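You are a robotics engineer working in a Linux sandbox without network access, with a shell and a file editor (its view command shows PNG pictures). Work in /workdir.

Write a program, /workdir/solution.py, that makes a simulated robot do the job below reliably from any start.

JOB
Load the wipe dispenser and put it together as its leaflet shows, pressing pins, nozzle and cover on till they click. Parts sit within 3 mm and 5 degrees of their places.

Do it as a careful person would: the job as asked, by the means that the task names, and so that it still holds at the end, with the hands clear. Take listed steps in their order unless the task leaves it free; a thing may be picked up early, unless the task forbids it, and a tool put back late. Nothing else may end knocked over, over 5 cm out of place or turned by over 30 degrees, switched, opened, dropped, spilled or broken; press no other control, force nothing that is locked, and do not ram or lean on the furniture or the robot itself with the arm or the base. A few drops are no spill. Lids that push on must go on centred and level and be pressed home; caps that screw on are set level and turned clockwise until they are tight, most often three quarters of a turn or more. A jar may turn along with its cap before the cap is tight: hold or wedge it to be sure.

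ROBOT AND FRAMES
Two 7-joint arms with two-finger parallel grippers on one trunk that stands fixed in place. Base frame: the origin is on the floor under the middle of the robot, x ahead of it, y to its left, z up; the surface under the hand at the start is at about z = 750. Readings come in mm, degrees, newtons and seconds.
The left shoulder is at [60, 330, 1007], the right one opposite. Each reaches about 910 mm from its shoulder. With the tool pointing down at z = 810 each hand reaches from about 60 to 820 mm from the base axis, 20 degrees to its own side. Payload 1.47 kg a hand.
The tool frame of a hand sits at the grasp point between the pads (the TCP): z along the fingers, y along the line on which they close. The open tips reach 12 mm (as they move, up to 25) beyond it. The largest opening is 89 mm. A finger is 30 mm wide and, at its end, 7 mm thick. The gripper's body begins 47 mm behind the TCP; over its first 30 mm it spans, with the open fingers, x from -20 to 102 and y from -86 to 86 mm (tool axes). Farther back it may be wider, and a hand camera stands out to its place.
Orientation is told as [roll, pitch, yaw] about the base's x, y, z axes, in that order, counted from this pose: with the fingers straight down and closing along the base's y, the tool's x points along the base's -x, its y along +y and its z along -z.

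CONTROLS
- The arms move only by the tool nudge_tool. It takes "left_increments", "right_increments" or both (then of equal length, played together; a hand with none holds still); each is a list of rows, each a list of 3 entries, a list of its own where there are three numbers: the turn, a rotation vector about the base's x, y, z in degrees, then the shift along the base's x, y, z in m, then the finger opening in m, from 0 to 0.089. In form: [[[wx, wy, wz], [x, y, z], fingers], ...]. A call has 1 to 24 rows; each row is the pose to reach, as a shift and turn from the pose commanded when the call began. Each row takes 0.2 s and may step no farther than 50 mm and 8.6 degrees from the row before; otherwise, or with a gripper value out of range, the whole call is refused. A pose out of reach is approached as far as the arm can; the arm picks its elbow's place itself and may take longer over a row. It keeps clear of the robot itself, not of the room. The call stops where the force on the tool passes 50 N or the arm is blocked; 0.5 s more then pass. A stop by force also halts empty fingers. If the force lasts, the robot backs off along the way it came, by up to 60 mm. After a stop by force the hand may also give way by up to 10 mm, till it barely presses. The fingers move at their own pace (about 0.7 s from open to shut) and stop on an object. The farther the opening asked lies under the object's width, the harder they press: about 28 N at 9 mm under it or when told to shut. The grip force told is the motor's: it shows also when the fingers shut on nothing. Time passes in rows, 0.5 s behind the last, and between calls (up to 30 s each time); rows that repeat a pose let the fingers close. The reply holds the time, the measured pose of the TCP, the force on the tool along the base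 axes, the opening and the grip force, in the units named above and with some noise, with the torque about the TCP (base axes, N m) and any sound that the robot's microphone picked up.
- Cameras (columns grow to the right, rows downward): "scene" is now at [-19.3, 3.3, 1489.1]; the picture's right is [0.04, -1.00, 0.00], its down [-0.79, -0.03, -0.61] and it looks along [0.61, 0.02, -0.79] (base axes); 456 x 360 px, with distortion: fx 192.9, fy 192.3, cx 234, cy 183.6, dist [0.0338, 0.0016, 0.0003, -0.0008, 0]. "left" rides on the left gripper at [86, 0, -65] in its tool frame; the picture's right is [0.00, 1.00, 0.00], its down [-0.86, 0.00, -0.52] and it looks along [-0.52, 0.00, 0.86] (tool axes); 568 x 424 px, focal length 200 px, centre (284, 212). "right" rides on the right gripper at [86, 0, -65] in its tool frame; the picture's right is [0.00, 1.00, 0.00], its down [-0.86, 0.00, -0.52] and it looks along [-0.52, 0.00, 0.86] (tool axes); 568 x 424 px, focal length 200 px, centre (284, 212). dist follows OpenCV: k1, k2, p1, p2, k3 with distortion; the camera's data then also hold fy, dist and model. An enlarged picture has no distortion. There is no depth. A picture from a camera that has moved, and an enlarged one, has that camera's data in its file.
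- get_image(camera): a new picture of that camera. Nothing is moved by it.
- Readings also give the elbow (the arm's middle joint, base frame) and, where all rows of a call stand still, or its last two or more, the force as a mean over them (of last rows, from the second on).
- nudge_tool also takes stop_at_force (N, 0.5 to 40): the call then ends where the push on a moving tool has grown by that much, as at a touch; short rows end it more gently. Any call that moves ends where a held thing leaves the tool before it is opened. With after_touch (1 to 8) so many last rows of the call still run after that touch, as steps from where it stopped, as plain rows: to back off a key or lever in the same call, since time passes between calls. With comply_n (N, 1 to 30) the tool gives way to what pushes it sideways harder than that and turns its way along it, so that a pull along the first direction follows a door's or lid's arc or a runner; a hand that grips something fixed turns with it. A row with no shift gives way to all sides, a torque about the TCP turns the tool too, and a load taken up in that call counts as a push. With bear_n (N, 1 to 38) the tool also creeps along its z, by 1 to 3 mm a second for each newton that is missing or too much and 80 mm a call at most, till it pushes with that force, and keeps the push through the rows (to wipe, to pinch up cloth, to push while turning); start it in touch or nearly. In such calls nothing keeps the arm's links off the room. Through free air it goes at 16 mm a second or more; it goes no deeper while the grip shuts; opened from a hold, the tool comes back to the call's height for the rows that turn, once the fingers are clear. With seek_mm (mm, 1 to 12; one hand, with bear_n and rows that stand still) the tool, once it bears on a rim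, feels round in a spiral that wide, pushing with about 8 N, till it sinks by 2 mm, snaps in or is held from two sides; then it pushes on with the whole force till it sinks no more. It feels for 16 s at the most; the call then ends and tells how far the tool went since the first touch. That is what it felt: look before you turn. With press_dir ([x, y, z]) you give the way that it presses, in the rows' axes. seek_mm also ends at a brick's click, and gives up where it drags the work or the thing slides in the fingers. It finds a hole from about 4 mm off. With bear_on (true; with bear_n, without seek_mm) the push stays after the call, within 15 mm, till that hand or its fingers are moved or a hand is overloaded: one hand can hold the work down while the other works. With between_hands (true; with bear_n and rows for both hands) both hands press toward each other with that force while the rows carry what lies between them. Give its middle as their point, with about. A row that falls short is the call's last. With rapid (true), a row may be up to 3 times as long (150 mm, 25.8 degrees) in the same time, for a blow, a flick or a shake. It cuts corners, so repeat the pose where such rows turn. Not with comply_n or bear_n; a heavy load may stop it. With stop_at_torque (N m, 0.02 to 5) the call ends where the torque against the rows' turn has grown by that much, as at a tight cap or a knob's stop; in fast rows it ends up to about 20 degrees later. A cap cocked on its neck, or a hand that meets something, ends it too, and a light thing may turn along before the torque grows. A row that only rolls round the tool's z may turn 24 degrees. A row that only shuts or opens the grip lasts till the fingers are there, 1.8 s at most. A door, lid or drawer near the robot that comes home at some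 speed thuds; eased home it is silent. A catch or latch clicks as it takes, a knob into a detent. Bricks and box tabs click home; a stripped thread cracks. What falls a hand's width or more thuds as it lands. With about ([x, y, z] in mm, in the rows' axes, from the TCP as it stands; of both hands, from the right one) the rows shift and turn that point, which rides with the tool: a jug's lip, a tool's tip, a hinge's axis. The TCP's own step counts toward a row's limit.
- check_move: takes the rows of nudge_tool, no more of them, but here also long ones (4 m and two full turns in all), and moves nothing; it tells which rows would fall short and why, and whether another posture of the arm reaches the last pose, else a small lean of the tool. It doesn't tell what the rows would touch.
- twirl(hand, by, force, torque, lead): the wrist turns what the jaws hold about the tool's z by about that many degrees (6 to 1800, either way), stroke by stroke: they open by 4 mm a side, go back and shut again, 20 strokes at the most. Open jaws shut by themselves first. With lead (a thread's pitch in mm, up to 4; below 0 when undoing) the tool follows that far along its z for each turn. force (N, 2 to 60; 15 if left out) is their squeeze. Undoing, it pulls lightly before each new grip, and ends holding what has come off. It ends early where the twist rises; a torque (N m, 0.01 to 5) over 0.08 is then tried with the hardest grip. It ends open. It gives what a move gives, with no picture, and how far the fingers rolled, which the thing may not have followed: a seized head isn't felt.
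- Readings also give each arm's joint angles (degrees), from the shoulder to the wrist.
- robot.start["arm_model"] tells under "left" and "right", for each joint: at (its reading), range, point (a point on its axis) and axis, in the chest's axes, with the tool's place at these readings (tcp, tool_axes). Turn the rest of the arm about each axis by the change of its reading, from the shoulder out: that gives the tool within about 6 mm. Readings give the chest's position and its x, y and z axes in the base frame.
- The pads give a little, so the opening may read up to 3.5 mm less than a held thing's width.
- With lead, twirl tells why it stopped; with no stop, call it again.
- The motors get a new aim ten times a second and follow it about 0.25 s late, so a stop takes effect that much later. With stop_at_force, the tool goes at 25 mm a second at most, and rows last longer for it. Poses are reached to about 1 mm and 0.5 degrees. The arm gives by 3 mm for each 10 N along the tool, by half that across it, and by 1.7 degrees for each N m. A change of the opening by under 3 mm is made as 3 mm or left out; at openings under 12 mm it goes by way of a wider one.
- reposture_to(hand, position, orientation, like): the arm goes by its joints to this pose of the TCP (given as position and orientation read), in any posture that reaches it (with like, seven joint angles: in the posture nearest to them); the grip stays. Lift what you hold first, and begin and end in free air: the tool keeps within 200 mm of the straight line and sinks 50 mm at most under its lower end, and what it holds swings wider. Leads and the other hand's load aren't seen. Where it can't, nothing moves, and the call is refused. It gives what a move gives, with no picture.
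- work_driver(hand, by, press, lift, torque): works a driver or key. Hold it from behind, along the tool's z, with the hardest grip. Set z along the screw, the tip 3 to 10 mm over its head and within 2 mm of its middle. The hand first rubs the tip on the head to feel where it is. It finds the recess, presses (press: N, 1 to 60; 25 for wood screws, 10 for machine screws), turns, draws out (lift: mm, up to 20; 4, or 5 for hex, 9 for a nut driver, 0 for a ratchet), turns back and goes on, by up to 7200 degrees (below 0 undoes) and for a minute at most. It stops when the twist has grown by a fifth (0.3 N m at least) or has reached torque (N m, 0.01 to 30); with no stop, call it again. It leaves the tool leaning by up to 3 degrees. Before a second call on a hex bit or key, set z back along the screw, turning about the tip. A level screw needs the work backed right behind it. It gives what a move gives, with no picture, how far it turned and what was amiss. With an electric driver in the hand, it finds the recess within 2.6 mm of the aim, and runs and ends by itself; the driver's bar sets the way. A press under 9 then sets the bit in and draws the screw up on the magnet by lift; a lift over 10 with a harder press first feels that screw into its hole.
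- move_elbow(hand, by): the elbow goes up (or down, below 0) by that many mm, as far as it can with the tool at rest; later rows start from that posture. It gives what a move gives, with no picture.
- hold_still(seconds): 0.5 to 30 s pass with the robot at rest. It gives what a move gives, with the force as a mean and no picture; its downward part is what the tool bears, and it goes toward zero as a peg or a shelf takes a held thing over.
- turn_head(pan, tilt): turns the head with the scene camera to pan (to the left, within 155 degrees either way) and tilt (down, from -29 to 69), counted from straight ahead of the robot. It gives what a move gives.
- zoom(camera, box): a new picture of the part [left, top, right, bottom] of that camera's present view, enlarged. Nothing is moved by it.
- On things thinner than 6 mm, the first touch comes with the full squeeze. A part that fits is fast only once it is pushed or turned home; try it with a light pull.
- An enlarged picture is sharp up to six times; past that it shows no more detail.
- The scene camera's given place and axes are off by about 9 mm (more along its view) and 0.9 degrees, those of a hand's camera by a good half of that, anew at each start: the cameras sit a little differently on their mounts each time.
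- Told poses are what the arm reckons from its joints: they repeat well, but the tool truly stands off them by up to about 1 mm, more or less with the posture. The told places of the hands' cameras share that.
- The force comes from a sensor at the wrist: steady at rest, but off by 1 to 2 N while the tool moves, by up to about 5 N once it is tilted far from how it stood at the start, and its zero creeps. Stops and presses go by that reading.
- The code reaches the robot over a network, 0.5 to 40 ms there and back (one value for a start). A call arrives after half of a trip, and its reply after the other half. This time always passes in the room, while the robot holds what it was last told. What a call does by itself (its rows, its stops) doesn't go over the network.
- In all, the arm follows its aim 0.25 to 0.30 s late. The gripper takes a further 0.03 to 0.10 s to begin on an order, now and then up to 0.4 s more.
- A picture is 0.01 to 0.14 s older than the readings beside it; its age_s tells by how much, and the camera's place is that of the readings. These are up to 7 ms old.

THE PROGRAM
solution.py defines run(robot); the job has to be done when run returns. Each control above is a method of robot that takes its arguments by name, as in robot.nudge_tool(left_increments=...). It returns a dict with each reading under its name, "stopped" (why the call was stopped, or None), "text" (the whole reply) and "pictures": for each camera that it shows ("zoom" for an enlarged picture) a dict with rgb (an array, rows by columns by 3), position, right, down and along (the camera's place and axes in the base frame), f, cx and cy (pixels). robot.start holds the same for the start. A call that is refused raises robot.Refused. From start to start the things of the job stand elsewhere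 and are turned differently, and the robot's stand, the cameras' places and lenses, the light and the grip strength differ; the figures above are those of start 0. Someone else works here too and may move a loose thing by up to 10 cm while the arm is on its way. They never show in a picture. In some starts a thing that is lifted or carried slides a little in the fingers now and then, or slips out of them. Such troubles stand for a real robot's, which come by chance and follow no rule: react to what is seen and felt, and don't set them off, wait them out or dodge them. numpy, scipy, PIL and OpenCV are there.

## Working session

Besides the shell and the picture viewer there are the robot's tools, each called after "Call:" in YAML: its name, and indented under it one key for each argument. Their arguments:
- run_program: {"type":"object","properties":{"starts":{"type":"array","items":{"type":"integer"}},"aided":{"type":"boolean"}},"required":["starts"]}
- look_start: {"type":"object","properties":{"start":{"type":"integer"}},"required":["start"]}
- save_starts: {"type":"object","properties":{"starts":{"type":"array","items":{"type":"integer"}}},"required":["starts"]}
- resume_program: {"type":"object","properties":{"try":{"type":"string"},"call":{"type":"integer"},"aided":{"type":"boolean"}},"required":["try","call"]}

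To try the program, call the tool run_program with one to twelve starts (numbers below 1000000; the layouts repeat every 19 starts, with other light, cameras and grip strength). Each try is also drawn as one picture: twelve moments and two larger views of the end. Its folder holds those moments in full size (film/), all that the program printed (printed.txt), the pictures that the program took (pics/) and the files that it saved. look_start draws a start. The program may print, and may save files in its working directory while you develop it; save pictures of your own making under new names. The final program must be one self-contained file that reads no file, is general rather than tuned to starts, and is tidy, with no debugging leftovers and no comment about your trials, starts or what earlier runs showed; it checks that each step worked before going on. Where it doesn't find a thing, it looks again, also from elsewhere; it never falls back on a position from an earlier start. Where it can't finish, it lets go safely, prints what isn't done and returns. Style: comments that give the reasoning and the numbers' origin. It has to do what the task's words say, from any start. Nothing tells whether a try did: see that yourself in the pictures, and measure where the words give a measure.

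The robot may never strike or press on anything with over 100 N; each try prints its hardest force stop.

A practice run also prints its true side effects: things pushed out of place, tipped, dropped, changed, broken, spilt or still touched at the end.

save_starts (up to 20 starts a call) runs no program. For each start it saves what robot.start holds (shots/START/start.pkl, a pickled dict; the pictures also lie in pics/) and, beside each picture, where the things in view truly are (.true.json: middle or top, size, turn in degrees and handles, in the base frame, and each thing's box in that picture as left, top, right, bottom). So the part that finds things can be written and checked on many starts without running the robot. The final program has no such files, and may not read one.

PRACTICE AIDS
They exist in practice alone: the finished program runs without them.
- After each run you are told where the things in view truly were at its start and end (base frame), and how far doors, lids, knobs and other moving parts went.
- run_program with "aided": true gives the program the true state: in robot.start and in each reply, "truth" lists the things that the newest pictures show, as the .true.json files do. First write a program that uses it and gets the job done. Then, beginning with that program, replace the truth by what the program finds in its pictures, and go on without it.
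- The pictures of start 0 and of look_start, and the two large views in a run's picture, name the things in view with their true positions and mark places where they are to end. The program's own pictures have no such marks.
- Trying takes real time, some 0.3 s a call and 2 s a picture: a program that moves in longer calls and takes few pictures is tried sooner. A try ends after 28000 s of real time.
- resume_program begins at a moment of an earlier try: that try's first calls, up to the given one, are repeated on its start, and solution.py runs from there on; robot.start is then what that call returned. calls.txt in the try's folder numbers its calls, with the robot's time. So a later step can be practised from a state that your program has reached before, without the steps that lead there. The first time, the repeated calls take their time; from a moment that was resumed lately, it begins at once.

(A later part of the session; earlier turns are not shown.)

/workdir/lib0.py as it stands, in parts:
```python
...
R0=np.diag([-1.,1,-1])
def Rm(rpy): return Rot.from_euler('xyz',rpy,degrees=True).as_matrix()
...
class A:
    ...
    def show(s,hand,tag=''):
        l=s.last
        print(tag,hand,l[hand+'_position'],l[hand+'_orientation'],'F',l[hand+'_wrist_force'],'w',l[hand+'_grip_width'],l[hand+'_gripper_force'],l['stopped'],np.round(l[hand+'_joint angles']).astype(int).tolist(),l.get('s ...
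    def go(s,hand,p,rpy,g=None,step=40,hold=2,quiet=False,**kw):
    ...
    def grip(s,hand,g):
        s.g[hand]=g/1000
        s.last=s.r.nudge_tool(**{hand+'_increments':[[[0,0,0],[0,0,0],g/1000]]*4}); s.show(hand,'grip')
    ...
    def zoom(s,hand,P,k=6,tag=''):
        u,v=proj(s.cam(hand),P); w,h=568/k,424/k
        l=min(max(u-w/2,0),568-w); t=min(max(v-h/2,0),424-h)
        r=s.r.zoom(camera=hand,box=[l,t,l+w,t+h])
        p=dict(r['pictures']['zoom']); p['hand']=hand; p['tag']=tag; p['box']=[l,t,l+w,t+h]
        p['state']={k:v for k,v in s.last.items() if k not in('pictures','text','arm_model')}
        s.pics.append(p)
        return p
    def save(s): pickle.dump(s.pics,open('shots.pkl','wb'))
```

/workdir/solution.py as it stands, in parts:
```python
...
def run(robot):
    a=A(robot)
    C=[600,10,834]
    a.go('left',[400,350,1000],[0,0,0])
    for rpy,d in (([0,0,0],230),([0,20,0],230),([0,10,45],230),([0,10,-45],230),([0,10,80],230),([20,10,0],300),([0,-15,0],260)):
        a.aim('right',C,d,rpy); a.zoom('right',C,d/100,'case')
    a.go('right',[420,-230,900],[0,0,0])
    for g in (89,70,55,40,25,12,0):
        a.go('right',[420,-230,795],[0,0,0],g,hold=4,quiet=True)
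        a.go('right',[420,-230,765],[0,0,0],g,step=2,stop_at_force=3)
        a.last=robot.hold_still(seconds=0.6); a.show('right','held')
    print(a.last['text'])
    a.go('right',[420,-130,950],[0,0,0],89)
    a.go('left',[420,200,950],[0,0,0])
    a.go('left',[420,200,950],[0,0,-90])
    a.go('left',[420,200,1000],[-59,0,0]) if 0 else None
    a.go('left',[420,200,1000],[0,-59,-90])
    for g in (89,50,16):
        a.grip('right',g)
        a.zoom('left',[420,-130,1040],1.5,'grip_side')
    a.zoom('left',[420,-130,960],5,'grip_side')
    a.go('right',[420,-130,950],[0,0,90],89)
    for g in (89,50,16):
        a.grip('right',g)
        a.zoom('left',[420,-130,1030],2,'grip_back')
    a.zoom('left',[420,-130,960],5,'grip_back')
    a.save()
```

```bash
cd /workdir; head -48 runs/005_start0/printed.txt | cut -c1-330
```

```text
 left [400.2, 350.1, 999.9] [0.0, 0.0, 0.0] F [0.5, -0.3, 0.0] w 88.9 0.1 None [37, -32, -33, 136, -18, 73, -167] 
 right [566.2, 10.2, 965.2] [0.0, 0.1, 0.2] F [0.1, 0.0, 0.0] w 88.9 0.0 None [56, 31, -30, 79, 16, 74, -155] 
 right [598.7, 9.3, 968.0] [-0.2, 13.2, -0.1] F [0.1, -0.1, 0.3] w 88.9 0.2 None [35, 60, -22, 26, 25, 108, -153] 
 right [592.7, 3.6, 969.8] [0.2, 9.9, 45.0] F [0.2, 0.1, 0.0] w 88.9 0.2 None [10, 60, 66, 44, -52, 107, -175] 
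 right [592.8, 16.9, 968.9] [-0.1, 10.3, -45.0] F [0.1, -0.2, -0.1] w 88.9 0.1 None [-3, 52, 64, 62, -35, 88, -86] 
 right [596.2, 3.6, 969.4] [0.1, 9.9, 48.7] F [0.0, 0.0, 0.0] w 88.9 0.0 None [10, 74, 104, 41, -89, 121, -176] 
 right [562.4, -55.6, 1023.7] [20.1, 10.2, 0.0] F [0.3, 0.1, -0.1] w 88.9 0.1 None [-23, 88, 124, 80, -73, 110, -112] 
 right [512.4, 10.0, 972.9] [-0.1, -15.2, 0.0] F [0.1, 0.0, 0.1] w 88.9 0.1 None [-19, 79, 112, 102, -90, 107, -98] 
 right [419.8, -229.3, 899.9] [0.1, -0.1, -0.1] F [0.2, -0.1, -0.2] w 88.9 0.2 None [-63, 98, 117, 135, -77, 115, -107] 
 right [418.3, -225.9, 822.4] [-0.1, 0.6, 0.3] F [0.1, -0.1, 0.2] w 88.9 0.1 stopped in row 5 (right hand): the arm was blocked; the commanded pose is now the measured one [-68, 99, 103, 140, -85, 106, -110] 
held right [418.2, -225.8, 822.4] [-0.1, 0.6, 0.3] F [0.2, -0.1, 0.2] w 88.9 0.0 None [-68, 99, 103, 140, -85, 106, -110] 
 right [417.0, -221.3, 791.5] [-0.1, 0.8, 1.0] F [0.1, -0.7, 0.3] w 70.0 0.0 stopped in row 13 (right hand): the arm was blocked (upper arm on something outside); the commanded pose is now the measured one [-70, 99, 98, 141, -89, 102, -110] 
held right [418.6, -221.0, 791.0] [-0.2, 0.7, 1.0] F [0.0, 0.0, 0.0] w 70.0 0.0 stopped (right hand): the arm was blocked (upper arm on something outside); the commanded pose is now the measured one [-69, 98, 97, 140, -89, 101, -110] 
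 right [417.5, -214.1, 784.9] [-0.1, 0.7, 0.9] F [0.0, 0.0, 0.5] w 54.8 0.1 stopped in row 7 (right hand): the force on the tool changed by as much as was asked; the commanded pose now lies on the row's line, as far along as the tool got [-68, 97, 96, 140, -89, 100, -109] 
held right [417.6, -214.1, 785.0] [0.0, 0.7, 0.9] F [0.2, -0.2, 0.2] w 54.8 0.1 None [-68, 97, 96, 140, -89, 100, -109] 
 right [416.8, -209.2, 787.0] [0.2, 0.3, 1.1] F [-0.2, 0.3, 0.7] w 40.0 0.0 stopped in row 5 (right hand): the force on the tool changed by as much as was asked; the commanded pose now lies on the row's line, as far along as the tool got [-68, 96, 96, 140, -89, 99, -109] 
held right [416.9, -209.3, 787.0] [0.2, 0.3, 1.1] F [-0.3, 0.3, 0.7] w 40.0 0.0 None [-68, 96, 96, 140, -89, 99, -109] 
 right [415.5, -206.9, 787.8] [0.3, 0.2, 1.1] F [-0.1, 0.4, 0.5] w 24.9 0.1 stopped in row 5 (right hand): the force on the tool changed by as much as was asked; the commanded pose now lies on the row's line, as far along as the tool got [-68, 96, 96, 141, -88, 98, -108] 
held right [415.6, -207.0, 787.8] [0.4, 0.2, 1.1] F [0.0, 0.0, 0.3] w 24.9 0.0 None [-68, 96, 96, 141, -89, 98, -108] 
 right [418.2, -217.4, 787.7] [0.0, 0.2, 0.4] F [-0.2, -0.2, 1.0] w 12.1 0.2 stopped in row 4 (right hand): the force on the tool changed by as much as was asked; the commanded pose now lies on the row's line, as far along as the tool got [-70, 95, 96, 141, -88, 98, -109] 
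held right [418.2, -217.4, 787.7] [0.0, 0.2, 0.4] F [-0.3, -0.3, 0.9] w 12.1 0.3 None [-70, 95, 96, 141, -88, 98, -109] 
 right [416.0, -207.1, 787.0] [0.2, 0.5, 1.2] F [-0.1, 0.0, 0.3] w 0.0 22.9 stopped in row 4 (right hand): the force on the tool changed by as much as was asked; the commanded pose now lies on the row's line, as far along as the tool got [-68, 94, 96, 140, -88, 97, -109] 
held right [416.1, -207.2, 787.0] [0.2, 0.5, 1.2] F [-0.1, -0.1, 0.3] w 0.0 22.9 None [-68, 94, 96, 140, -88, 97, -109] 
time_s: 55.1
left_position: [400.3, 349.8, 999.7]
left_orientation: [0.0, 0.0, 0.0]
left_wrist_force: [0.0, -0.5, -0.1]
left_mean force: [-0.17, -0.45, -0.14]
left_ft_torque: [0.09, 0.0, 0.0]
left_grip_width: 88.9
left_gripper_force: 0.0
left_joint angles: [36.8, -32.4, -33.2, 136.1, -17.9, 72.7, -166.6]
left_elbow: [-18.9, 425.0, 1278.1]
right_position: [416.1, -207.2, 787.0]
right_orientation: [0.2, 0.5, 1.2]
right_wrist_force: [-0.1, -0.1, 0.3]
right_mean force: [-0.13, -0.03, 0.33]
right_ft_torque: [-0.01, -0.03, -0.01]
right_grip_width: 0.0
right_gripper_force: 22.9
right_joint angles: [-67.7, 94.4, 95.7, 140.3, -87.8, 97.0, -108.6]
right_elbow: [219.1, -581.0, 990.2]
chest position: [-0.0, 0.0, 1007.0]
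chest axes: [[1.0, 0.0, 0.0], [0.0, 1.0, 0.0], [0.0, 0.0, 1.0]]
head pan, tilt: [2.3, 52.2]
hardest press of base, trunk or arm so far: 60 N
stops so far: 10
 right [419.9, -129.1, 950.3] [-0.1, -0.1, -0.2] F [0.0, -0.2, 0.1] w 88.9 0.1 None [-48, 81, 116, 124, -68, 106, -99] 
```

View /workdir/runs/005_start0/film.png

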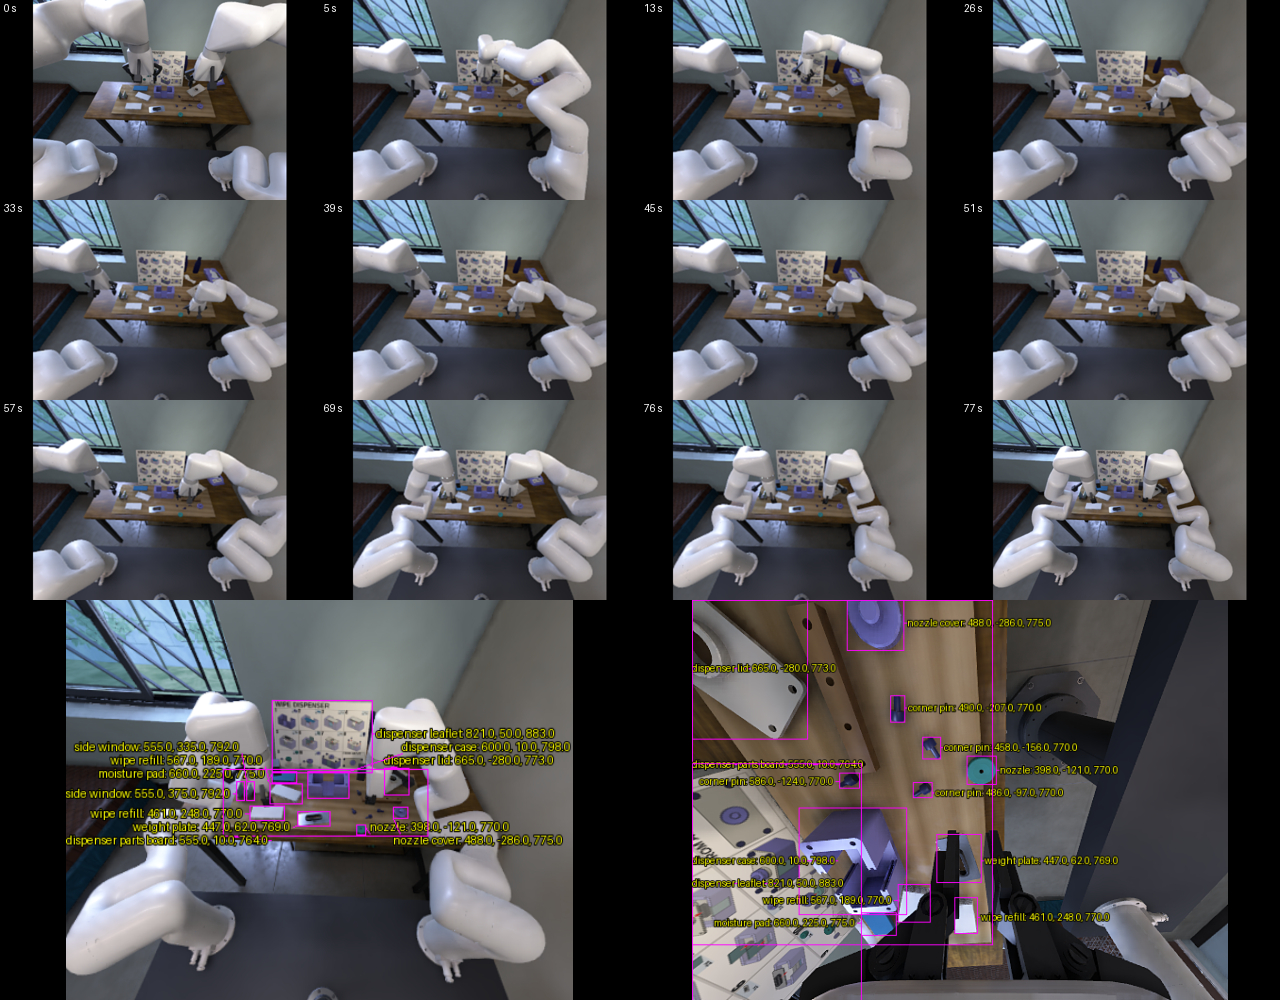

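```bash
mkdir -p /workdir/src; cd /workdir; cat > kin0.py <<'EOF'
def rot(axis, deg):
    x,y,z=axis; a=np.radians(deg); K=np.array([[0,-z,y],[z,0,-x],[-y,x,0]])
    return np.eye(3)+np.sin(a)*K+(1-np.cos(a))*K@K
class Kin:
    def __init__(s,start,hand):
        m=start['arm_model'][hand]; o=np.array(start['chest position']); C=np.array(start['chest axes']).T
        s.at=np.array(m['at']); s.rng=np.array(m['range']); s.pt=np.array(m['point'])@C.T+o
        s.ax=np.array(m['axis'])@C.T; s.ax/=np.linalg.norm(s.ax,axis=1)[:,None]
        s.tcp=C@m['tcp']+o; s.R=Rot.from_matrix(C@np.array(m['tool_axes']).T).as_matrix()
    def fk(s,q):
        R=np.eye(3); t=np.zeros(3); P=[];Ax=[]
        for p,a,d in zip(s.pt,s.ax,q-s.at):
            P.append(R@p+t); Ax.append(R@a); r=rot(a,d); t=t+R@(p-r@p); R=R@r
        return R@s.tcp+t,R@s.R,np.array(P),np.array(Ax)
    def ik(s,p,R,q0,iters=60):
        q=np.array(q0,float); fr=[0,1,3,4,5,6]; q[2]=0
        for _ in range(iters):
            pc,Rc,P,Ax=s.fk(q)
            e=np.r_[(p-pc)/300,Rot.from_matrix(R@Rc.T).as_rotvec()]
            if np.abs(e).max()<1e-4: 
                q=(q+180)%360-180; q[3]%=360
                return q
            J=np.vstack([np.cross(Ax,pc-P).T/300,Ax.T])[:,fr]
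            d=np.degrees(np.linalg.solve(J.T@J+1e-4*np.eye(6),J.T@e))
            q[fr]+=d*min(1,25/np.abs(d).max())
        return None
def rep(a,hand,p,rpy):
    k=Kin(a.r.start,hand); q=k.ik(np.array(p,float),Rm(rpy)@R0,[20,10,0,100,0,70,0])
    t=a.last['time_s']
    try:
        a.last=a.r.reposture_to(hand=hand,position=[float(v) for v in p],orientation=[float(v) for v in rpy],like=np.clip(q,k.rng[:,0]+2,k.rng[:,1]-2).tolist())
        a.show(hand,'rep %s dt %.1f'%(np.round(q).tolist(),a.last['time_s']-t))
    except a.r.Refused as e: print('REFUSED',p,rpy,q,e)
def aim(a,hand,P,dist,rpy):
    R=Rm(rpy)@R0
    p=np.array(P)-dist*(R@[-.5183,0,.8552])-R@[86,0,-65]
    rep(a,hand,p,rpy); a.go(hand,p,rpy,quiet=True)
EOF
cat lib0.py kin0.py > solution.py; cat >> solution.py <<'EOF'
def run(robot):
    a=A(robot)
    C=[600,10,834]
    rep(a,'left',[400,350,1000],[0,0,90])
    for rpy,d in (([0,0,-10],230),([0,15,-50],230),([0,15,-90],230),([0,15,-135],230),([0,10,-180],230),([20,10,-90],300),([0,-15,-20],260),([0,0,90],230)):
        aim(a,'right',C,d,rpy); a.zoom('right',C,d/105,'case')
    rep(a,'right',[420,-230,900],[0,0,-90])
    for g in (89,70,55,40,25,12,0):
        a.go('right',[420,-230,797],[0,0,-90],g,hold=4,quiet=True)
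        a.go('right',[420,-230,765],[0,0,-90],g,step=2,stop_at_force=3,quiet=True)
        a.last=robot.hold_still(seconds=0.6); a.show('right','held')
    p=np.array(a.last['right_position'])
    for dz in (1,1,2,2):
        a.last=robot.nudge_tool(right_increments=[[[0,0,0],[0,0,-dz/1000],0]]*3); a.show('right','press')
    a.go('right',[420,-130,950],[0,0,-90],89)
    rep(a,'left',[420,150,980],[0,-59,-90])
    a.go('right',[420,-130,950],[0,0,-90],89)
    for g in (89,50,16):
        a.grip('right',g)
        a.zoom('left',[420,-130,1030],2,'grip_back')
    a.zoom('left',[420,-130,960],5,'grip_back')
    a.go('right',[420,-130,950],[0,0,-180],89)
    for g in (89,16):
        a.grip('right',g)
        a.zoom('left',[420,-130,1040],1.5,'grip_side')
    a.zoom('left',[420,-130,960],5,'grip_side')
    a.save()
EOF
```

```text
(no output)
```

Call:
run_program:
  starts: [0]

```text
start 0: the program ran to its end; ended at 94 s after 67 calls; force stops 0; side effects: none; picture: runs/006_start0/film.png
truly, at the start (base frame, mm): moisture pad middle [660.0, 225.0, 775.0], turned -90.0 degrees; wipe refill middle [567.0, 189.0, 770.0], turned 68.0 degrees; wipe refill middle [461.0, 248.0, 770.0], turned 91.0 degrees; weight plate middle [447.0, 62.0, 769.0], turned -80.0 degrees; side window middle [555.0, 376.0, 792.0], turned 0.0 degrees; side window middle [555.0, 336.0, 792.0], turned 0.0 degrees; dispenser lid middle [665.0, -280.0, 773.0], turned 127.0 degrees; corner pin middle [585.0, -122.0, 770.0], turned 21.0 degrees; corner pin middle [492.0, -208.0, 770.0], turned -105.0 degrees; corner pin middle [460.0, -155.0, 770.0], turned 113.0 degrees; corner pin middle [485.0, -95.0, 770.0], turned 27.0 degrees; nozzle middle [398.0, -121.0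, 770.0], turned 172.0 degrees; nozzle cover middle [488.0, -286.0, 775.0], turned -179.0 degrees; dispenser case middle [600.0, 10.0, 798.0], turned -90.0 degrees; dispenser parts board middle [555.0, 10.0, 764.0], turned -90.0 degrees
truly, at the end (base frame, mm): moisture pad middle [660.0, 225.0, 775.0], turned -90.0 degrees; wipe refill middle [567.0, 189.0, 770.0], turned 68.0 degrees; wipe refill middle [461.0, 248.0, 770.0], turned 91.0 degrees; weight plate middle [447.0, 62.0, 769.0], turned -80.0 degrees; side window middle [555.0, 375.0, 792.0], turned 0.0 degrees; side window middle [555.0, 335.0, 792.0], turned 0.0 degrees; dispenser lid middle [665.0, -280.0, 773.0], turned 127.0 degrees; corner pin middle [586.0, -124.0, 770.0], turned -69.0 degrees; corner pin middle [490.0, -207.0, 770.0], turned 165.0 degrees; corner pin middle [458.0, -156.0, 770.0], turned -157.0 degrees; corner pin middle [486.0, -97.0, 770.0], turned -63.0 degrees; nozzle middle [398.0, -121.0, 770.0], turned 172.0 degrees; nozzle cover middle [488.0, -286.0, 775.0], turned -179.0 degrees; dispenser parts board middle [555.0, 10.0, 764.0], turned -90.0 degrees; dispenser case middle [600.0, 10.0, 798.0], turned -90.0 degrees; dispenser leaflet middle [821.0, 50.0, 883.0], turned -90.0 degrees
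0.1] [0.2, 0.1, -89.9] F [0.0, -0.2, 0.2] w 88.9 0.0 None [16, -14, -1, 143, 0, 50, -74] 
held right [420.4, -230.6, 774.2] [-0.2, 0.1, -89.9] F [-0.1, 0.0, 0.3] w 88.9 0.0 None [16, 5, -1, 149, 0, 26, -75] 
held right [419.8, -229.4, 780.4] [0.4, -0.1, -90.2] F [-0.4, -0.1, 1.1] w 70.0 0.0 None [16, 4, -1, 149, 0, 27, -74] 
held right [420.1, -230.5, 784.2] [-0.1, -0.1, -90.1] F [-0.1, -0.3, 0.6] w 54.8 0.1 None [16, 3, -1, 149, 0, 28, -74] 
held right [420.1, -229.6, 786.1] [-0.2, -0.1, -90.1] F [0.1, 0.0, 0.6] w 40.0 0.2 None [16, 3, 0, 149, 0, 29, -74] 
held right [420.2, -230.3, 787.2] [0.0, 0.1, -89.9] F [0.1, -0.1, 0.4] w 24.9 0.2 None [16, 2, 0, 149, 0, 29, -75] 
held right [420.2, -230.4, 787.2] [0.0, 0.1, -89.9] F [0.0, -0.3, 0.2] w 12.1 0.1 None [16, 2, 0, 149, 0, 29, -75] 
held right [419.7, -229.2, 786.5] [0.0, 0.1, -89.9] F [0.3, -0.2, 0.2] w 0.0 22.8 None [16, 3, 0, 149, 0, 28, -75] 
press right [419.7, -229.2, 786.4] [0.0, 0.0, -89.9] F [-0.8, -0.3, 2.7] w 0.0 22.5 None [16, 3, 0, 149, 0, 28, -75] 
press right [419.7, -229.2, 786.4] [0.0, 0.0, -89.9] F [-1.8, -0.6, 5.2] w 0.0 22.1 None [16, 3, 0, 149, 0, 28, -74] 
press right [419.7, -229.2, 786.4] [-0.1, 0.0, -89.9] F [-3.9, -1.3, 10.3] w 0.0 21.9 None [16, 3, 0, 149, 0, 29, -74] 
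press right [419.7, -229.2, 786.4] [-0.1, 0.0, -89.9] F [-6.1, -1.9, 15.1] w 0.0 21.8 None [16, 3, 0, 149, 0, 29, -74] 
 right [419.8, -130.4, 943.8] [0.2, -0.1, -90.2] F [0.1, -0.3, 0.0] w 88.9 0.1 None [22, -10, 7, 131, 1, 58, -62] 
rep [-2.0, -13.0, 0.0, 143.0, 64.0, 72.0, 54.0] dt 3.7 left [420.2, 149.5, 979.5] [-0.1, -58.9, -89.7] F [-0.4, -0.6, 0.0] w 88.9 0.1 None [-3, -13, 2, 143, 65, 72, 54] 
 right [420.4, -129.5, 950.3] [0.3, -0.1, -89.7] F [0.0, -0.4, -0.2] w 88.9 0.0 None [22, -10, 7, 130, 1, 59, -62] 
grip right [420.4, -129.5, 950.3] [0.3, -0.1, -89.8] F [0.1, -0.3, -0.1] w 88.9 0.0 None [22, -10, 7, 130, 1, 59, -62] 
grip right [420.4, -129.5, 950.3] [0.3, -0.1, -89.8] F [0.0, -0.4, -0.2] w 49.9 0.0 None [22, -10, 7, 130, 1, 59, -62] 
grip right [420.4, -129.5, 950.3] [0.3, -0.1, -89.8] F [0.1, -0.5, -0.2] w 16.1 0.1 None [22, -10, 7, 130, 1, 59, -62] 
 right [419.6, -130.1, 949.7] [0.0, 0.2, 179.9] F [-0.1, -0.5, 0.0] w 88.9 0.1 None [14, -10, 14, 131, 3, 59, 27] 
grip right [419.7, -130.2, 949.7] [0.0, 0.2, 179.9] F [0.1, -0.5, 0.1] w 88.9 0.1 None [14, -10, 14, 131, 3, 59, 27] 
grip right [419.7, -130.1, 949.7] [0.0, 0.2, 179.9] F [0.1, -0.3, 0.0] w 16.5 0.0 None [14, -10, 14, 131, 3, 59, 27]
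```

```bash
cd /workdir; head -11 runs/006_start0/printed.txt | cut -c1-230; cat > pk.py <<'EOF'
import pickle,cv2,numpy as np
def load(run): return pickle.load(open(f'/workdir/runs/{run}/shots.pkl','rb'))
def sheet(ims,out='/workdir/pics/m1.png',cols=3,scale=1):
    ims=[np.ascontiguousarray(i) for i in ims]
    h=max(i.shape[0] for i in ims); w=max(i.shape[1] for i in ims); res=[]
    for i in ims:
        c=np.zeros((h,w,3),np.uint8); c[:i.shape[0],:i.shape[1]]=i; res.append(c)
    while len(res)%cols: res.append(np.zeros((h,w,3),np.uint8))
    m=np.vstack([np.hstack(res[i:i+cols]) for i in range(0,len(res),cols)])
    if scale!=1: m=cv2.resize(m,None,fx=scale,fy=scale,interpolation=cv2.INTER_AREA if scale<1 else cv2.INTER_CUBIC)
    cv2.imwrite(out,m[...,::-1])
EOF
python3 -c "
from pk import *
P=load('006_start0')
g=lambda im:(255*(im/255.)**0.6).astype(np.uint8)
sheet([g(p['rgb'][::-1,::-1]) for p in P if p['tag'].startswith('grip')][:],cols=3)
"
```

```text
rep [-3.0, -27.0, 0.0, 137.0, 0.0, 70.0, -93.0] dt 1.8 left [400.1, 350.6, 999.7] [0.1, 0.1, 90.3] F [-0.1, -0.5, -0.2] w 88.9 0.1 None [-2, -26, -1, 137, 0, 70, -93] 
rep [34.0, 29.0, 0.0, 78.0, -0.0, 73.0, -136.0] dt 2.0 right [567.4, 16.4, 965.4] [0.0, 0.1, -10.1] F [-0.2, 0.0, 0.1] w 88.9 0.0 None [33, 29, 1, 78, -1, 73, -135] 
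rep [27.0, 38.0, 0.0, 63.0, 15.0, 83.0, -106.0] dt 1.4 right [601.5, 8.1, 970.1] [0.1, 15.1, -50.0] F [-0.1, -0.2, -0.1] w 88.9 0.2 None [27, 38, -1, 63, 15, 83, -106] 
rep [28.0, 27.0, 0.0, 82.0, 15.0, 64.0, -68.0] dt 1.5 right [599.9, 8.2, 969.7] [-0.2, 15.0, -89.9] F [-0.2, -0.2, 0.1] w 88.9 0.0 None [27, 28, 0, 82, 15, 64, -68] 
rep [31.0, 22.0, 0.0, 93.0, 5.0, 51.0, -16.0] dt 1.9 right [598.2, 8.0, 969.7] [0.0, 15.0, -135.1] F [-0.2, -0.3, 0.0] w 88.9 0.1 None [31, 22, 0, 93, 5, 51, -16] 
rep [34.0, 29.0, 0.0, 80.0, -6.0, 63.0, 36.0] dt 1.8 right [609.7, 10.5, 969.4] [-0.1, 10.0, 179.9] F [-0.1, 0.0, 0.4] w 88.9 0.2 None [35, 28, -1, 80, -5, 63, 36] 
rep [40.0, 9.0, 0.0, 104.0, -8.0, 46.0, -44.0] dt 2.4 right [534.8, 47.0, 1023.1] [19.9, 9.9, -89.9] F [-0.1, -0.3, 0.0] w 88.9 0.1 None [36, 9, 4, 104, -9, 46, -43] 
rep [44.0, 17.0, 0.0, 96.0, -15.0, 61.0, -109.0] dt 2.3 right [517.5, 40.1, 973.4] [0.2, -15.1, -19.8] F [-0.1, 0.0, -0.1] w 88.9 0.2 None [41, 17, 3, 96, -17, 60, -109] 
rep [30.0, 31.0, 0.0, 75.0, -0.0, 74.0, 120.0] dt 5.4 right [600.2, -23.1, 965.0] [0.1, -0.2, 90.2] F [0.0, 0.0, 0.0] w 88.9 0.1 None [30, 31, -1, 75, 1, 74, 119] 
rep [16.0, -13.0, 0.0, 143.0, -0.0, 51.0, -74.0] dt 4.7 right [419.7, -229.5, 900.1] [0.2, 0.1, -89.9] F [0.0, -0.2, 0.2] w 88.9 0.0 None [16, -14, -1, 143, 0, 50, -74] 
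held right [420.4, -230.6, 774.2] [-0.2, 0.1, -89.9] F [-0.1, 0.0, 0.3] w 88.9 0.0 None [16, 5, -1, 149, 0, 26, -75] 
```

View /workdir/pics/m1.png

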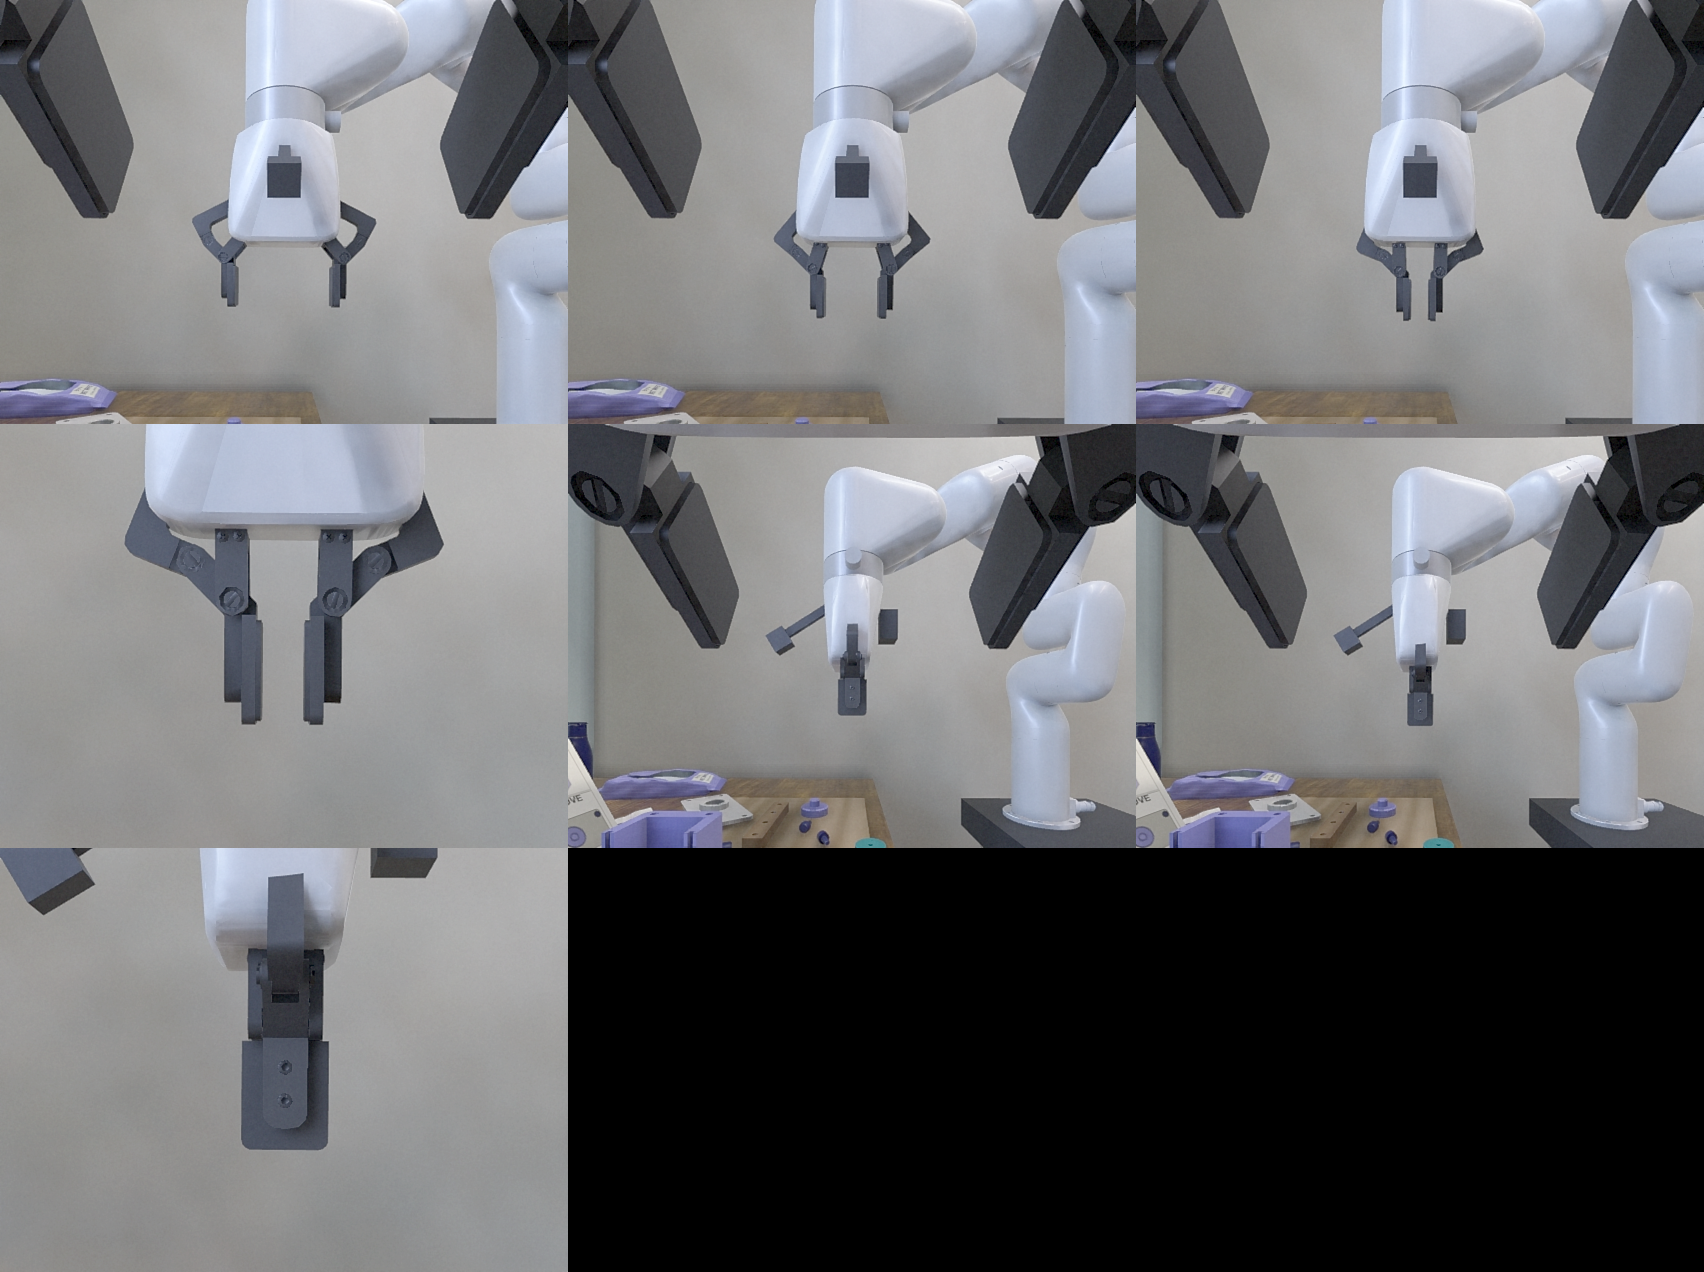

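```bash
cd /workdir; cat >> pk.py <<'EOF'
from scipy.spatial.transform import Rotation as Rot
R0=np.diag([-1.,1,-1])
def Rm(rpy): return Rot.from_euler('xyz',rpy,degrees=True).as_matrix()
def campose(p,cal=None):
    R=np.array([p['right'],p['down'],p['along']],float).T; t=np.array(p['position'],float)
    if cal is not None: t=t+R@cal[3:6]; R=R@Rot.from_rotvec(cal[:3]).as_matrix()
    return R,t
def proj(p,P,cal=None):
    R,t=campose(p,cal); d=(np.array(P,float)-t)@R
    f=p['f']*(1+(cal[6] if cal is not None and len(cal)>6 else 0))
    return d[...,:2]/d[...,2:]*f+[p['cx'],p['cy']]
def rect(p,o,u,v,ur,vr,s,cal=None,grid=10,gam=0.7):
    U,V=np.meshgrid(np.arange(ur[0],ur[1],1/s),np.arange(vr[0],vr[1],1/s))
    P=np.array(o,float)+U[...,None]*np.array(u,float)+V[...,None]*np.array(v,float)
    uv=(proj(p,P,cal)-0.5).astype(np.float32)
    im=cv2.remap(p['rgb'],uv[...,0],uv[...,1],cv2.INTER_CUBIC)
    im=(255*(im/255.)**gam).astype(np.uint8)
    if grid:
        ov=im.copy()
        for a in np.arange(np.ceil(ur[0]/grid)*grid,ur[1],grid):
            x=int(round((a-ur[0])*s)); cv2.line(ov,(x,0),(x,im.shape[0]),(255,0,0) if a%(5*grid)==0 else (255,255,0),1)
        for a in np.arange(np.ceil(vr[0]/grid)*grid,vr[1],grid):
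            y=int(round((a-vr[0])*s)); cv2.line(ov,(0,y),(im.shape[1],y),(255,0,0) if a%(5*grid)==0 else (255,255,0),1)
        im=cv2.addWeighted(im,0.7,ov,0.3,0)
        for a in np.arange(np.ceil(ur[0]/grid/2)*grid*2,ur[1],grid*2): cv2.putText(im,'%d'%a,(int((a-ur[0])*s)-8,10),0,0.35,(0,255,0),1)
        for a in np.arange(np.ceil(vr[0]/grid/2)*grid*2,vr[1],grid*2): cv2.putText(im,'%d'%a,(0,int((a-vr[0])*s)+4),0,0.35,(0,255,0),1)
    return im
EOF
python3 -c "
from pk import *
P=load('006_start0')
G=[p for p in P if p['tag'].startswith('grip')]
ims=[]
for i in (0,2,5):
    p=G[i]; o=p['state']['right_position']; R=Rm(p['state']['right_orientation'])@R0
    ims.append(rect(p,o,R[:,1] if i<4 else R[:,0],R[:,2],(-110,120),(-300,40),2.4))
sheet(ims)
"
cat > cal0.py <<'EOF'
from pk import *
from scipy.optimize import least_squares
P=[p for p in load('006_start0') if p['tag']=='case']
def holes(p):
    out=[]
    for sx in(-1,1):
        for sy in (-1,1):
            c=np.array([600+sx*30,10+sy*74,834.]); s=8
            im=rect(p,c,[1,0,0],[0,1,0],(-14,14),(-14,14),s,grid=0,gam=1).astype(float)
            b=im[...,2]; top=np.percentile(b,80)
            m=(b<top*0.6).astype(np.uint8); n,l,st,ce=cv2.connectedComponentsWithStats(m)
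            k=[i for i in range(1,n) if 40*64<st[i,4]<90*64 and abs(st[i,2]-st[i,3])<10]
            if len(k)!=1: out.append([np.nan]*2); continue
            q=c+np.r_[ce[k[0]]/s-14,0]; out.append(proj(p,q)); print(np.round(np.sqrt(st[k[0],4]/np.pi)/s*2,2),end=' ')
    return np.array(out)
H=[holes(p) for p in P]
S=np.array([[-1,-1],[-1,1],[1,-1],[1,1]])
def res(x):
    cal=x[:7]; c=x[7:10]; hx,hy,yaw=x[10:13]
    pts=c+Rot.from_euler('z',yaw).apply(np.c_[S*[hx,hy],np.zeros(4)])
    return np.r_[np.nan_to_num(np.concatenate([(proj(p,pts,cal)-h).ravel() for p,h in zip(P,H)])),x[6]*1000]
r=least_squares(res,[0]*7+[600,10,834,30,74,0],x_scale='jac')
print(); print(np.degrees(r.x[:3]),r.x[3:].round(3)); print(r.fun[:-1].reshape(-1,8).round(1))
np.save('cal_r0.npy',r.x[:7])
EOF
python3 cal0.py
```

```text
7.54 7.63 7.57 7.6 7.51 7.63 7.54 7.6 7.52 7.65 7.59 7.6 7.58 7.56 7.63 7.57 7.58 7.62 7.63 7.68 7.54 7.67 7.58 7.65 7.52 7.65 7.69 7.47 7.66 7.52 
[-0.10171726 -0.10258426  0.15144565] [ -7.139  -2.994  -2.849  -0.    599.85   11.259 834.835  29.032  75.126
  -0.   ]
[[ 0.1  0.1 -0.1  0.3  0.1  0.   0.   0.2]
 [-0.3 -0.1 -0.5  0.1 -0.4 -0.1 -0.5 -0.1]
 [ 0.2  0.1  0.1  0.3  0.1  0.1  0.   0.3]
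 [ 0.   0.   0.4 -0.2  0.7 -0.2  0.4 -0.3]
 [-0.5 -0.2 -0.6  0.2  0.   0.  -0.7  0.2]
 [ 0.  -0.1  0.1 -0.1 -0.  -0.1  0.  -0.1]
 [ 0.1 -0.2 -0.1 -0.1  0.1 -0.2  0.1 -0.2]
 [ 0.2 -0.2  0.3  0.3  0.2 -0.1  0.3  0.4]]
```

View /workdir/pics/m1.png

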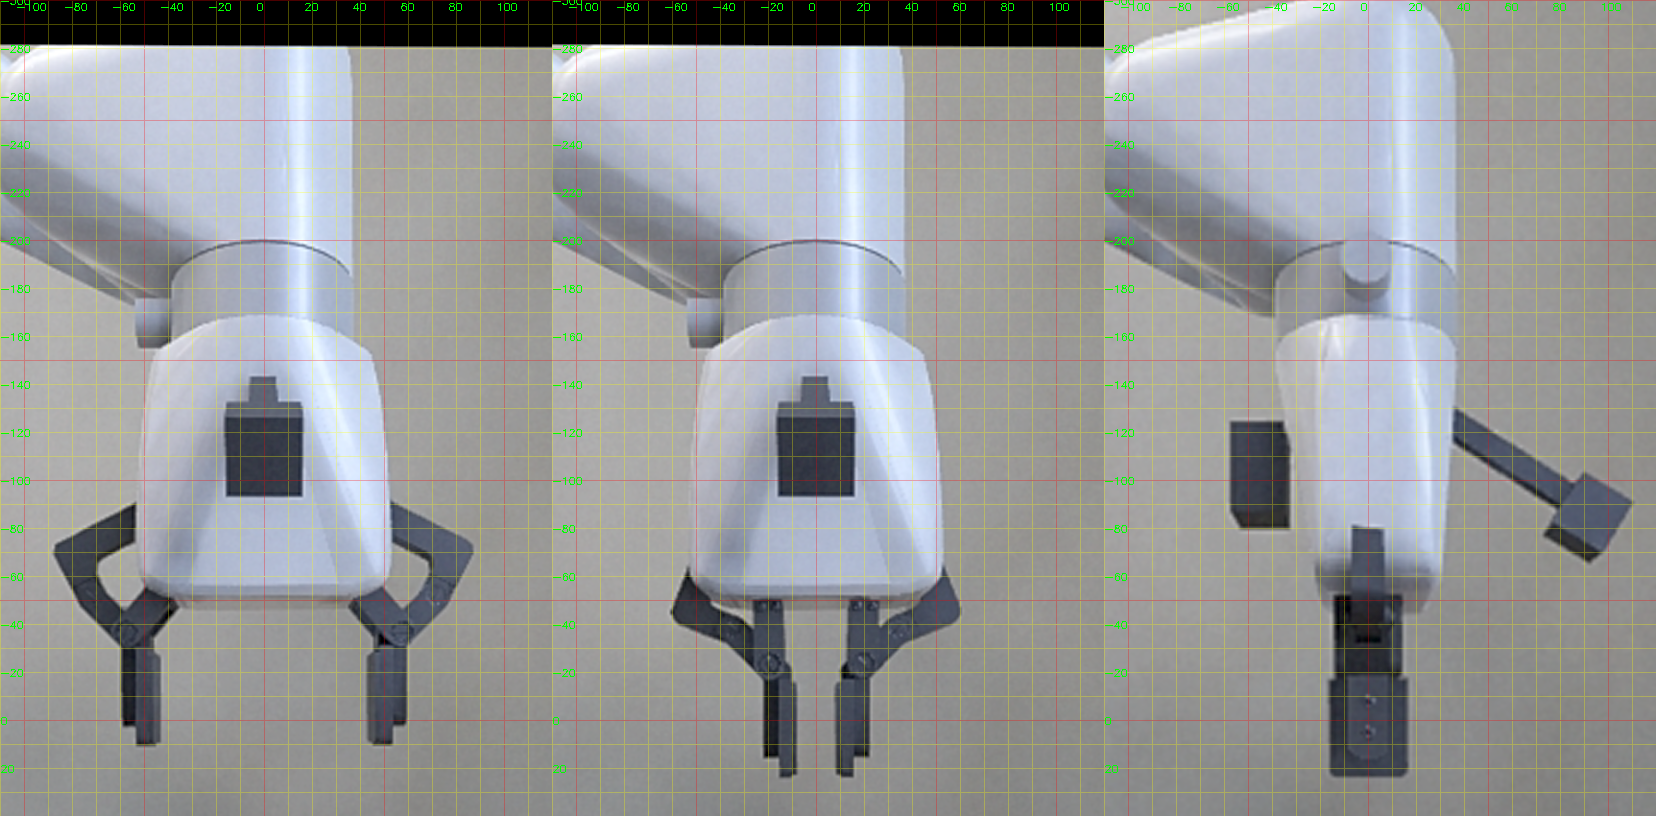

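```bash
cd /workdir; cat lib0.py kin0.py > solution.py; cat >> solution.py <<'EOF'
def reach(w): return np.sqrt(55**2-(w/2-9)**2)-29.7
def run(robot):
    a=A(robot)
    C=[600,10,834]
    rep(a,'right',[400,-350,1000],[0,0,-90])
    for rpy,d in (([0,0,10],230),([0,15,50],230),([0,15,90],230),([0,15,135],230),([0,10,180],230),([-20,10,90],300),([0,-15,20],260)):
        aim(a,'left',C,d,rpy); a.zoom('left',C,d/105,'caseL')
    aim(a,'left',[600,10,800],240,[0,30,90]); a.zoom('left',[600,10,834],2.2,'casetop'); a.zoom('left',[564,10,834],6,'slot'); a.zoom('left',[636,10,834],6,'slot')
    aim(a,'left',[560,10,800],220,[0,-30,10]); a.zoom('left',[560,10,800],2.5,'caseside')
    for nm,P,k in (('pad',[660,225,775],2.5),('refill',[461,248,775],2.5),('plate',[447,62,770],2.5),('win',[555,356,800],4)):
        aim(a,'left',P,200,[0,25,90]); a.zoom('left',P,k,nm+'_top')
        aim(a,'left',P,240,[0,-35,10]); a.zoom('left',P,k*1.2,nm+'_side')
    aim(a,'left',[555,356,800],240,[0,-30,80]); a.zoom('left',[555,356,795],5,'win_face')
    rep(a,'left',[420,150,980],[0,-59,-90])
    for nm,P,k,yaw,w in (('lid',[665,-280,778],2.2,-53,44),('nozzle',[398,-121,772],6,-90,38),('cover',[488,-286,778],6,-90,48),('pin',[490,-207,770],6,-105,16),('rack',[560,-215,778],2.5,-90,0)):
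        aim(a,'right',P,190,[0,28,-90]); a.zoom('right',P,k,nm+'_top')
        if nm in('lid','nozzle','cover'):
            tip={'lid':777,'nozzle':772.5,'cover':770}[nm]
            g=[P[0],P[1]+1,tip+reach(w)]
            rep(a,'right',[g[0],g[1],880],[0,0,yaw]); a.go('right',[g[0],g[1],880],[0,0,yaw],w+20)
            a.go('right',g,[0,0,yaw],step=15); a.grip('right',0); a.zoom('right',P,2,nm+'_held')
            a.go('right',[g[0],g[1],900],[0,0,yaw],step=20)
            rep(a,'right',[420,-100,965],[0,0,-180]); a.go('right',[420,-100,965],[0,0,-180])
            a.zoom('left',[420,-100,940],{'lid':2.5}.get(nm,6),nm+'_under')
            a.go('right',[420,-100,965],[0,0,-90])
            a.zoom('left',[420,-100,940],{'lid':2.5}.get(nm,6),nm+'_under')
            a.go('right',[420,-100,1050],[0,-45,-90])
            a.zoom('left',[420,-82,1030],{'lid':2.5}.get(nm,6),nm+'_under')
            a.go('right',[420,-100,1000],[0,0,-90])
            rep(a,'right',[g[0],g[1],880],[0,0,yaw]); a.go('right',[g[0],g[1],g[2]+0.5],[0,0,yaw],step=15); a.grip('right',w+20)
            a.go('right',[g[0],g[1],880],[0,0,yaw],89)
    a.save()
EOF
```

```text
(no output)
```

Call:
run_program:
  starts: [0]
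  aided: true

```text
start 0: the program ran to its end; ended at 167 s after 127 calls; force stops 0; side effects: none; picture: runs/007_start0/film.png
truly, at the start (base frame, mm): moisture pad middle [660.0, 225.0, 775.0], turned -90.0 degrees; wipe refill middle [567.0, 189.0, 770.0], turned 68.0 degrees; wipe refill middle [461.0, 248.0, 770.0], turned 91.0 degrees; weight plate middle [447.0, 62.0, 769.0], turned -80.0 degrees; side window middle [555.0, 376.0, 792.0], turned 0.0 degrees; side window middle [555.0, 336.0, 792.0], turned 0.0 degrees; dispenser lid middle [665.0, -280.0, 773.0], turned 127.0 degrees; corner pin middle [585.0, -122.0, 770.0], turned 21.0 degrees; corner pin middle [492.0, -208.0, 770.0], turned -105.0 degrees; corner pin middle [460.0, -155.0, 770.0], turned 113.0 degrees; corner pin middle [485.0, -95.0, 770.0], turned 27.0 degrees; nozzle middle [398.0, -121.0, 770.0], turned 172.0 degrees; nozzle cover middle [488.0, -286.0, 775.0], turned -179.0 degrees; dispenser case middle [600.0, 10.0, 798.0], turned -90.0 degrees; dispenser parts board middle [555.0, 10.0, 764.0], turned -90.0 degrees
truly, at the end (base frame, mm): moisture pad middle [660.0, 225.0, 775.0], turned -90.0 degrees; wipe refill middle [567.0, 189.0, 770.0], turned 68.0 degrees; wipe refill middle [461.0, 248.0, 770.0], turned 91.0 degrees; weight plate middle [447.0, 62.0, 769.0], turned -80.0 degrees; side window middle [555.0, 375.0, 792.0], turned 0.0 degrees; side window middle [555.0, 335.0, 792.0], turned 0.0 degrees; dispenser lid middle [666.0, -280.0, 773.0], turned 128.0 degrees; corner pin middle [586.0, -124.0, 770.0], turned -69.0 degrees; corner pin middle [490.0, -207.0, 770.0], turned 165.0 degrees; corner pin middle [458.0, -156.0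, 770.0], turned -157.0 degrees; corner pin middle [486.0, -97.0, 770.0], turned -63.0 degrees; nozzle middle [399.0, -121.0, 770.0], turned 169.0 degrees; nozzle cover middle [489.0, -285.0, 775.0], turned -179.0 degrees; dispenser case middle [600.0, 10.0, 798.0], turned -90.0 degrees; dispenser parts board middle [555.0, 10.0, 764.0], turned -90.0 degrees; wet wipe middle [829.0, -236.0, 759.0], its own corners [[840.0, -217.0, 756.0], [875.0, -194.0, 753.0], [780.0, -283.0, 772.0], [788.0, -295.0, 750.0]], 27% lying open
truly, parts that move: navy bottle lid turns from 0 (shut) to 150 (open) degrees: -0 at the start, -0 to -0 on the way, -0 at the end
.6] [-0.2, 0.1, -90.2] F [-0.1, -0.2, 0.2] w 57.6 0.0 None [34, 5, -2, 144, 1, 32, -59] 
 right [397.6, -120.3, 880.4] [-0.1, 0.1, -90.2] F [0.0, -0.3, -0.1] w 88.4 0.1 None [34, -7, -2, 140, 0, 47, -58] 
rep [-11.0, 4.0, 0.0, 131.0, 34.0, 56.0, -123.0] dt 2.0 right [487.9, -321.0, 869.7] [-0.1, 28.2, -89.8] F [0.1, -0.5, 0.1] w 88.4 0.0 None [-9, 4, -2, 131, 34, 56, -123] 
rep [6.0, -1.0, 0.0, 133.0, -0.0, 48.0, -84.0] dt 1.6 right [487.6, -285.3, 880.6] [0.2, -0.1, -90.0] F [-0.5, -0.1, 0.4] w 88.4 0.2 None [1, -1, 5, 133, 0, 47, -84] 
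 right [488.6, -285.1, 879.4] [-0.2, -0.1, -90.0] F [0.0, -0.4, 0.3] w 67.5 0.1 None [1, 0, 5, 133, 0, 48, -84] 
 right [487.9, -284.7, 793.0] [0.1, 0.4, -90.0] F [0.0, -0.5, 0.3] w 67.5 0.0 None [6, 10, 0, 137, 1, 32, -85] 
grip right [488.0, -284.7, 793.4] [0.1, 0.4, -90.0] F [0.1, -0.1, 0.0] w 48.0 27.7 None [6, 10, 0, 137, 1, 33, -85] 
 right [487.9, -284.8, 900.0] [0.0, -0.1, -90.0] F [0.0, -0.2, -0.4] w 48.0 28.1 None [6, -3, 0, 132, 0, 51, -84] 
rep [33.0, -8.0, 0.0, 126.0, -0.0, 62.0, 33.0] dt 3.3 right [420.0, -99.5, 964.9] [0.1, 0.0, 179.9] F [0.1, -0.3, -0.1] w 48.0 27.8 None [31, -8, 2, 126, 0, 62, 33] 
 right [420.0, -100.6, 964.7] [0.1, 0.0, 180.0] F [-0.1, -0.5, -0.1] w 48.0 27.6 None [31, -8, 2, 126, 0, 62, 32] 
 right [419.8, -99.7, 965.7] [0.0, 0.0, -89.9] F [0.0, -0.4, -0.2] w 48.0 27.7 None [35, -8, -2, 126, 0, 62, -57] 
 right [420.2, -100.0, 1050.3] [0.0, -44.9, -90.2] F [-0.1, -0.5, -0.3] w 48.0 27.7 None [44, 15, 6, 89, -30, 111, -41] 
 right [419.8, -100.8, 999.5] [0.1, -0.3, -90.0] F [0.0, -0.1, -0.1] w 48.0 27.9 None [33, -9, -1, 122, 0, 68, -57] 
rep [6.0, -1.0, 0.0, 133.0, -0.0, 48.0, -84.0] dt 1.4 right [487.9, -285.9, 879.4] [0.0, 0.0, -90.0] F [-0.2, -0.4, -0.1] w 48.0 27.4 None [20, -1, -15, 133, 0, 48, -84] 
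 right [487.7, -283.7, 794.2] [0.0, 0.0, -90.0] F [0.0, -0.3, -0.1] w 48.0 27.6 None [20, 10, -13, 137, 4, 33, -87] 
grip right [487.7, -283.7, 794.2] [0.0, 0.0, -90.0] F [-0.2, -0.3, 0.2] w 67.5 0.1 None [20, 10, -13, 137, 4, 33, -87] 
 right [487.9, -285.3, 880.2] [0.0, 0.0, -90.0] F [-0.2, -0.3, 0.0] w 88.4 0.0 None [20, -1, -14, 133, 0, 48, -84] 
rep [0.0, 4.0, 0.0, 133.0, 38.0, 49.0, -117.0] dt 1.6 right [490.4, -242.2, 862.2] [-0.1, 27.8, -89.9] F [0.0, -0.2, 0.2] w 88.4 0.1 None [2, 4, -1, 133, 38, 50, -117] 
rep [-1.0, 15.0, 0.0, 118.0, 36.0, 54.0, -114.0] dt 1.1 right [560.3, -250.1, 869.5] [-0.1, 27.8, -89.9] F [0.0, -0.3, 0.2] w 88.4 0.0 None [1, 15, -2, 117, 36, 54, -114]
```

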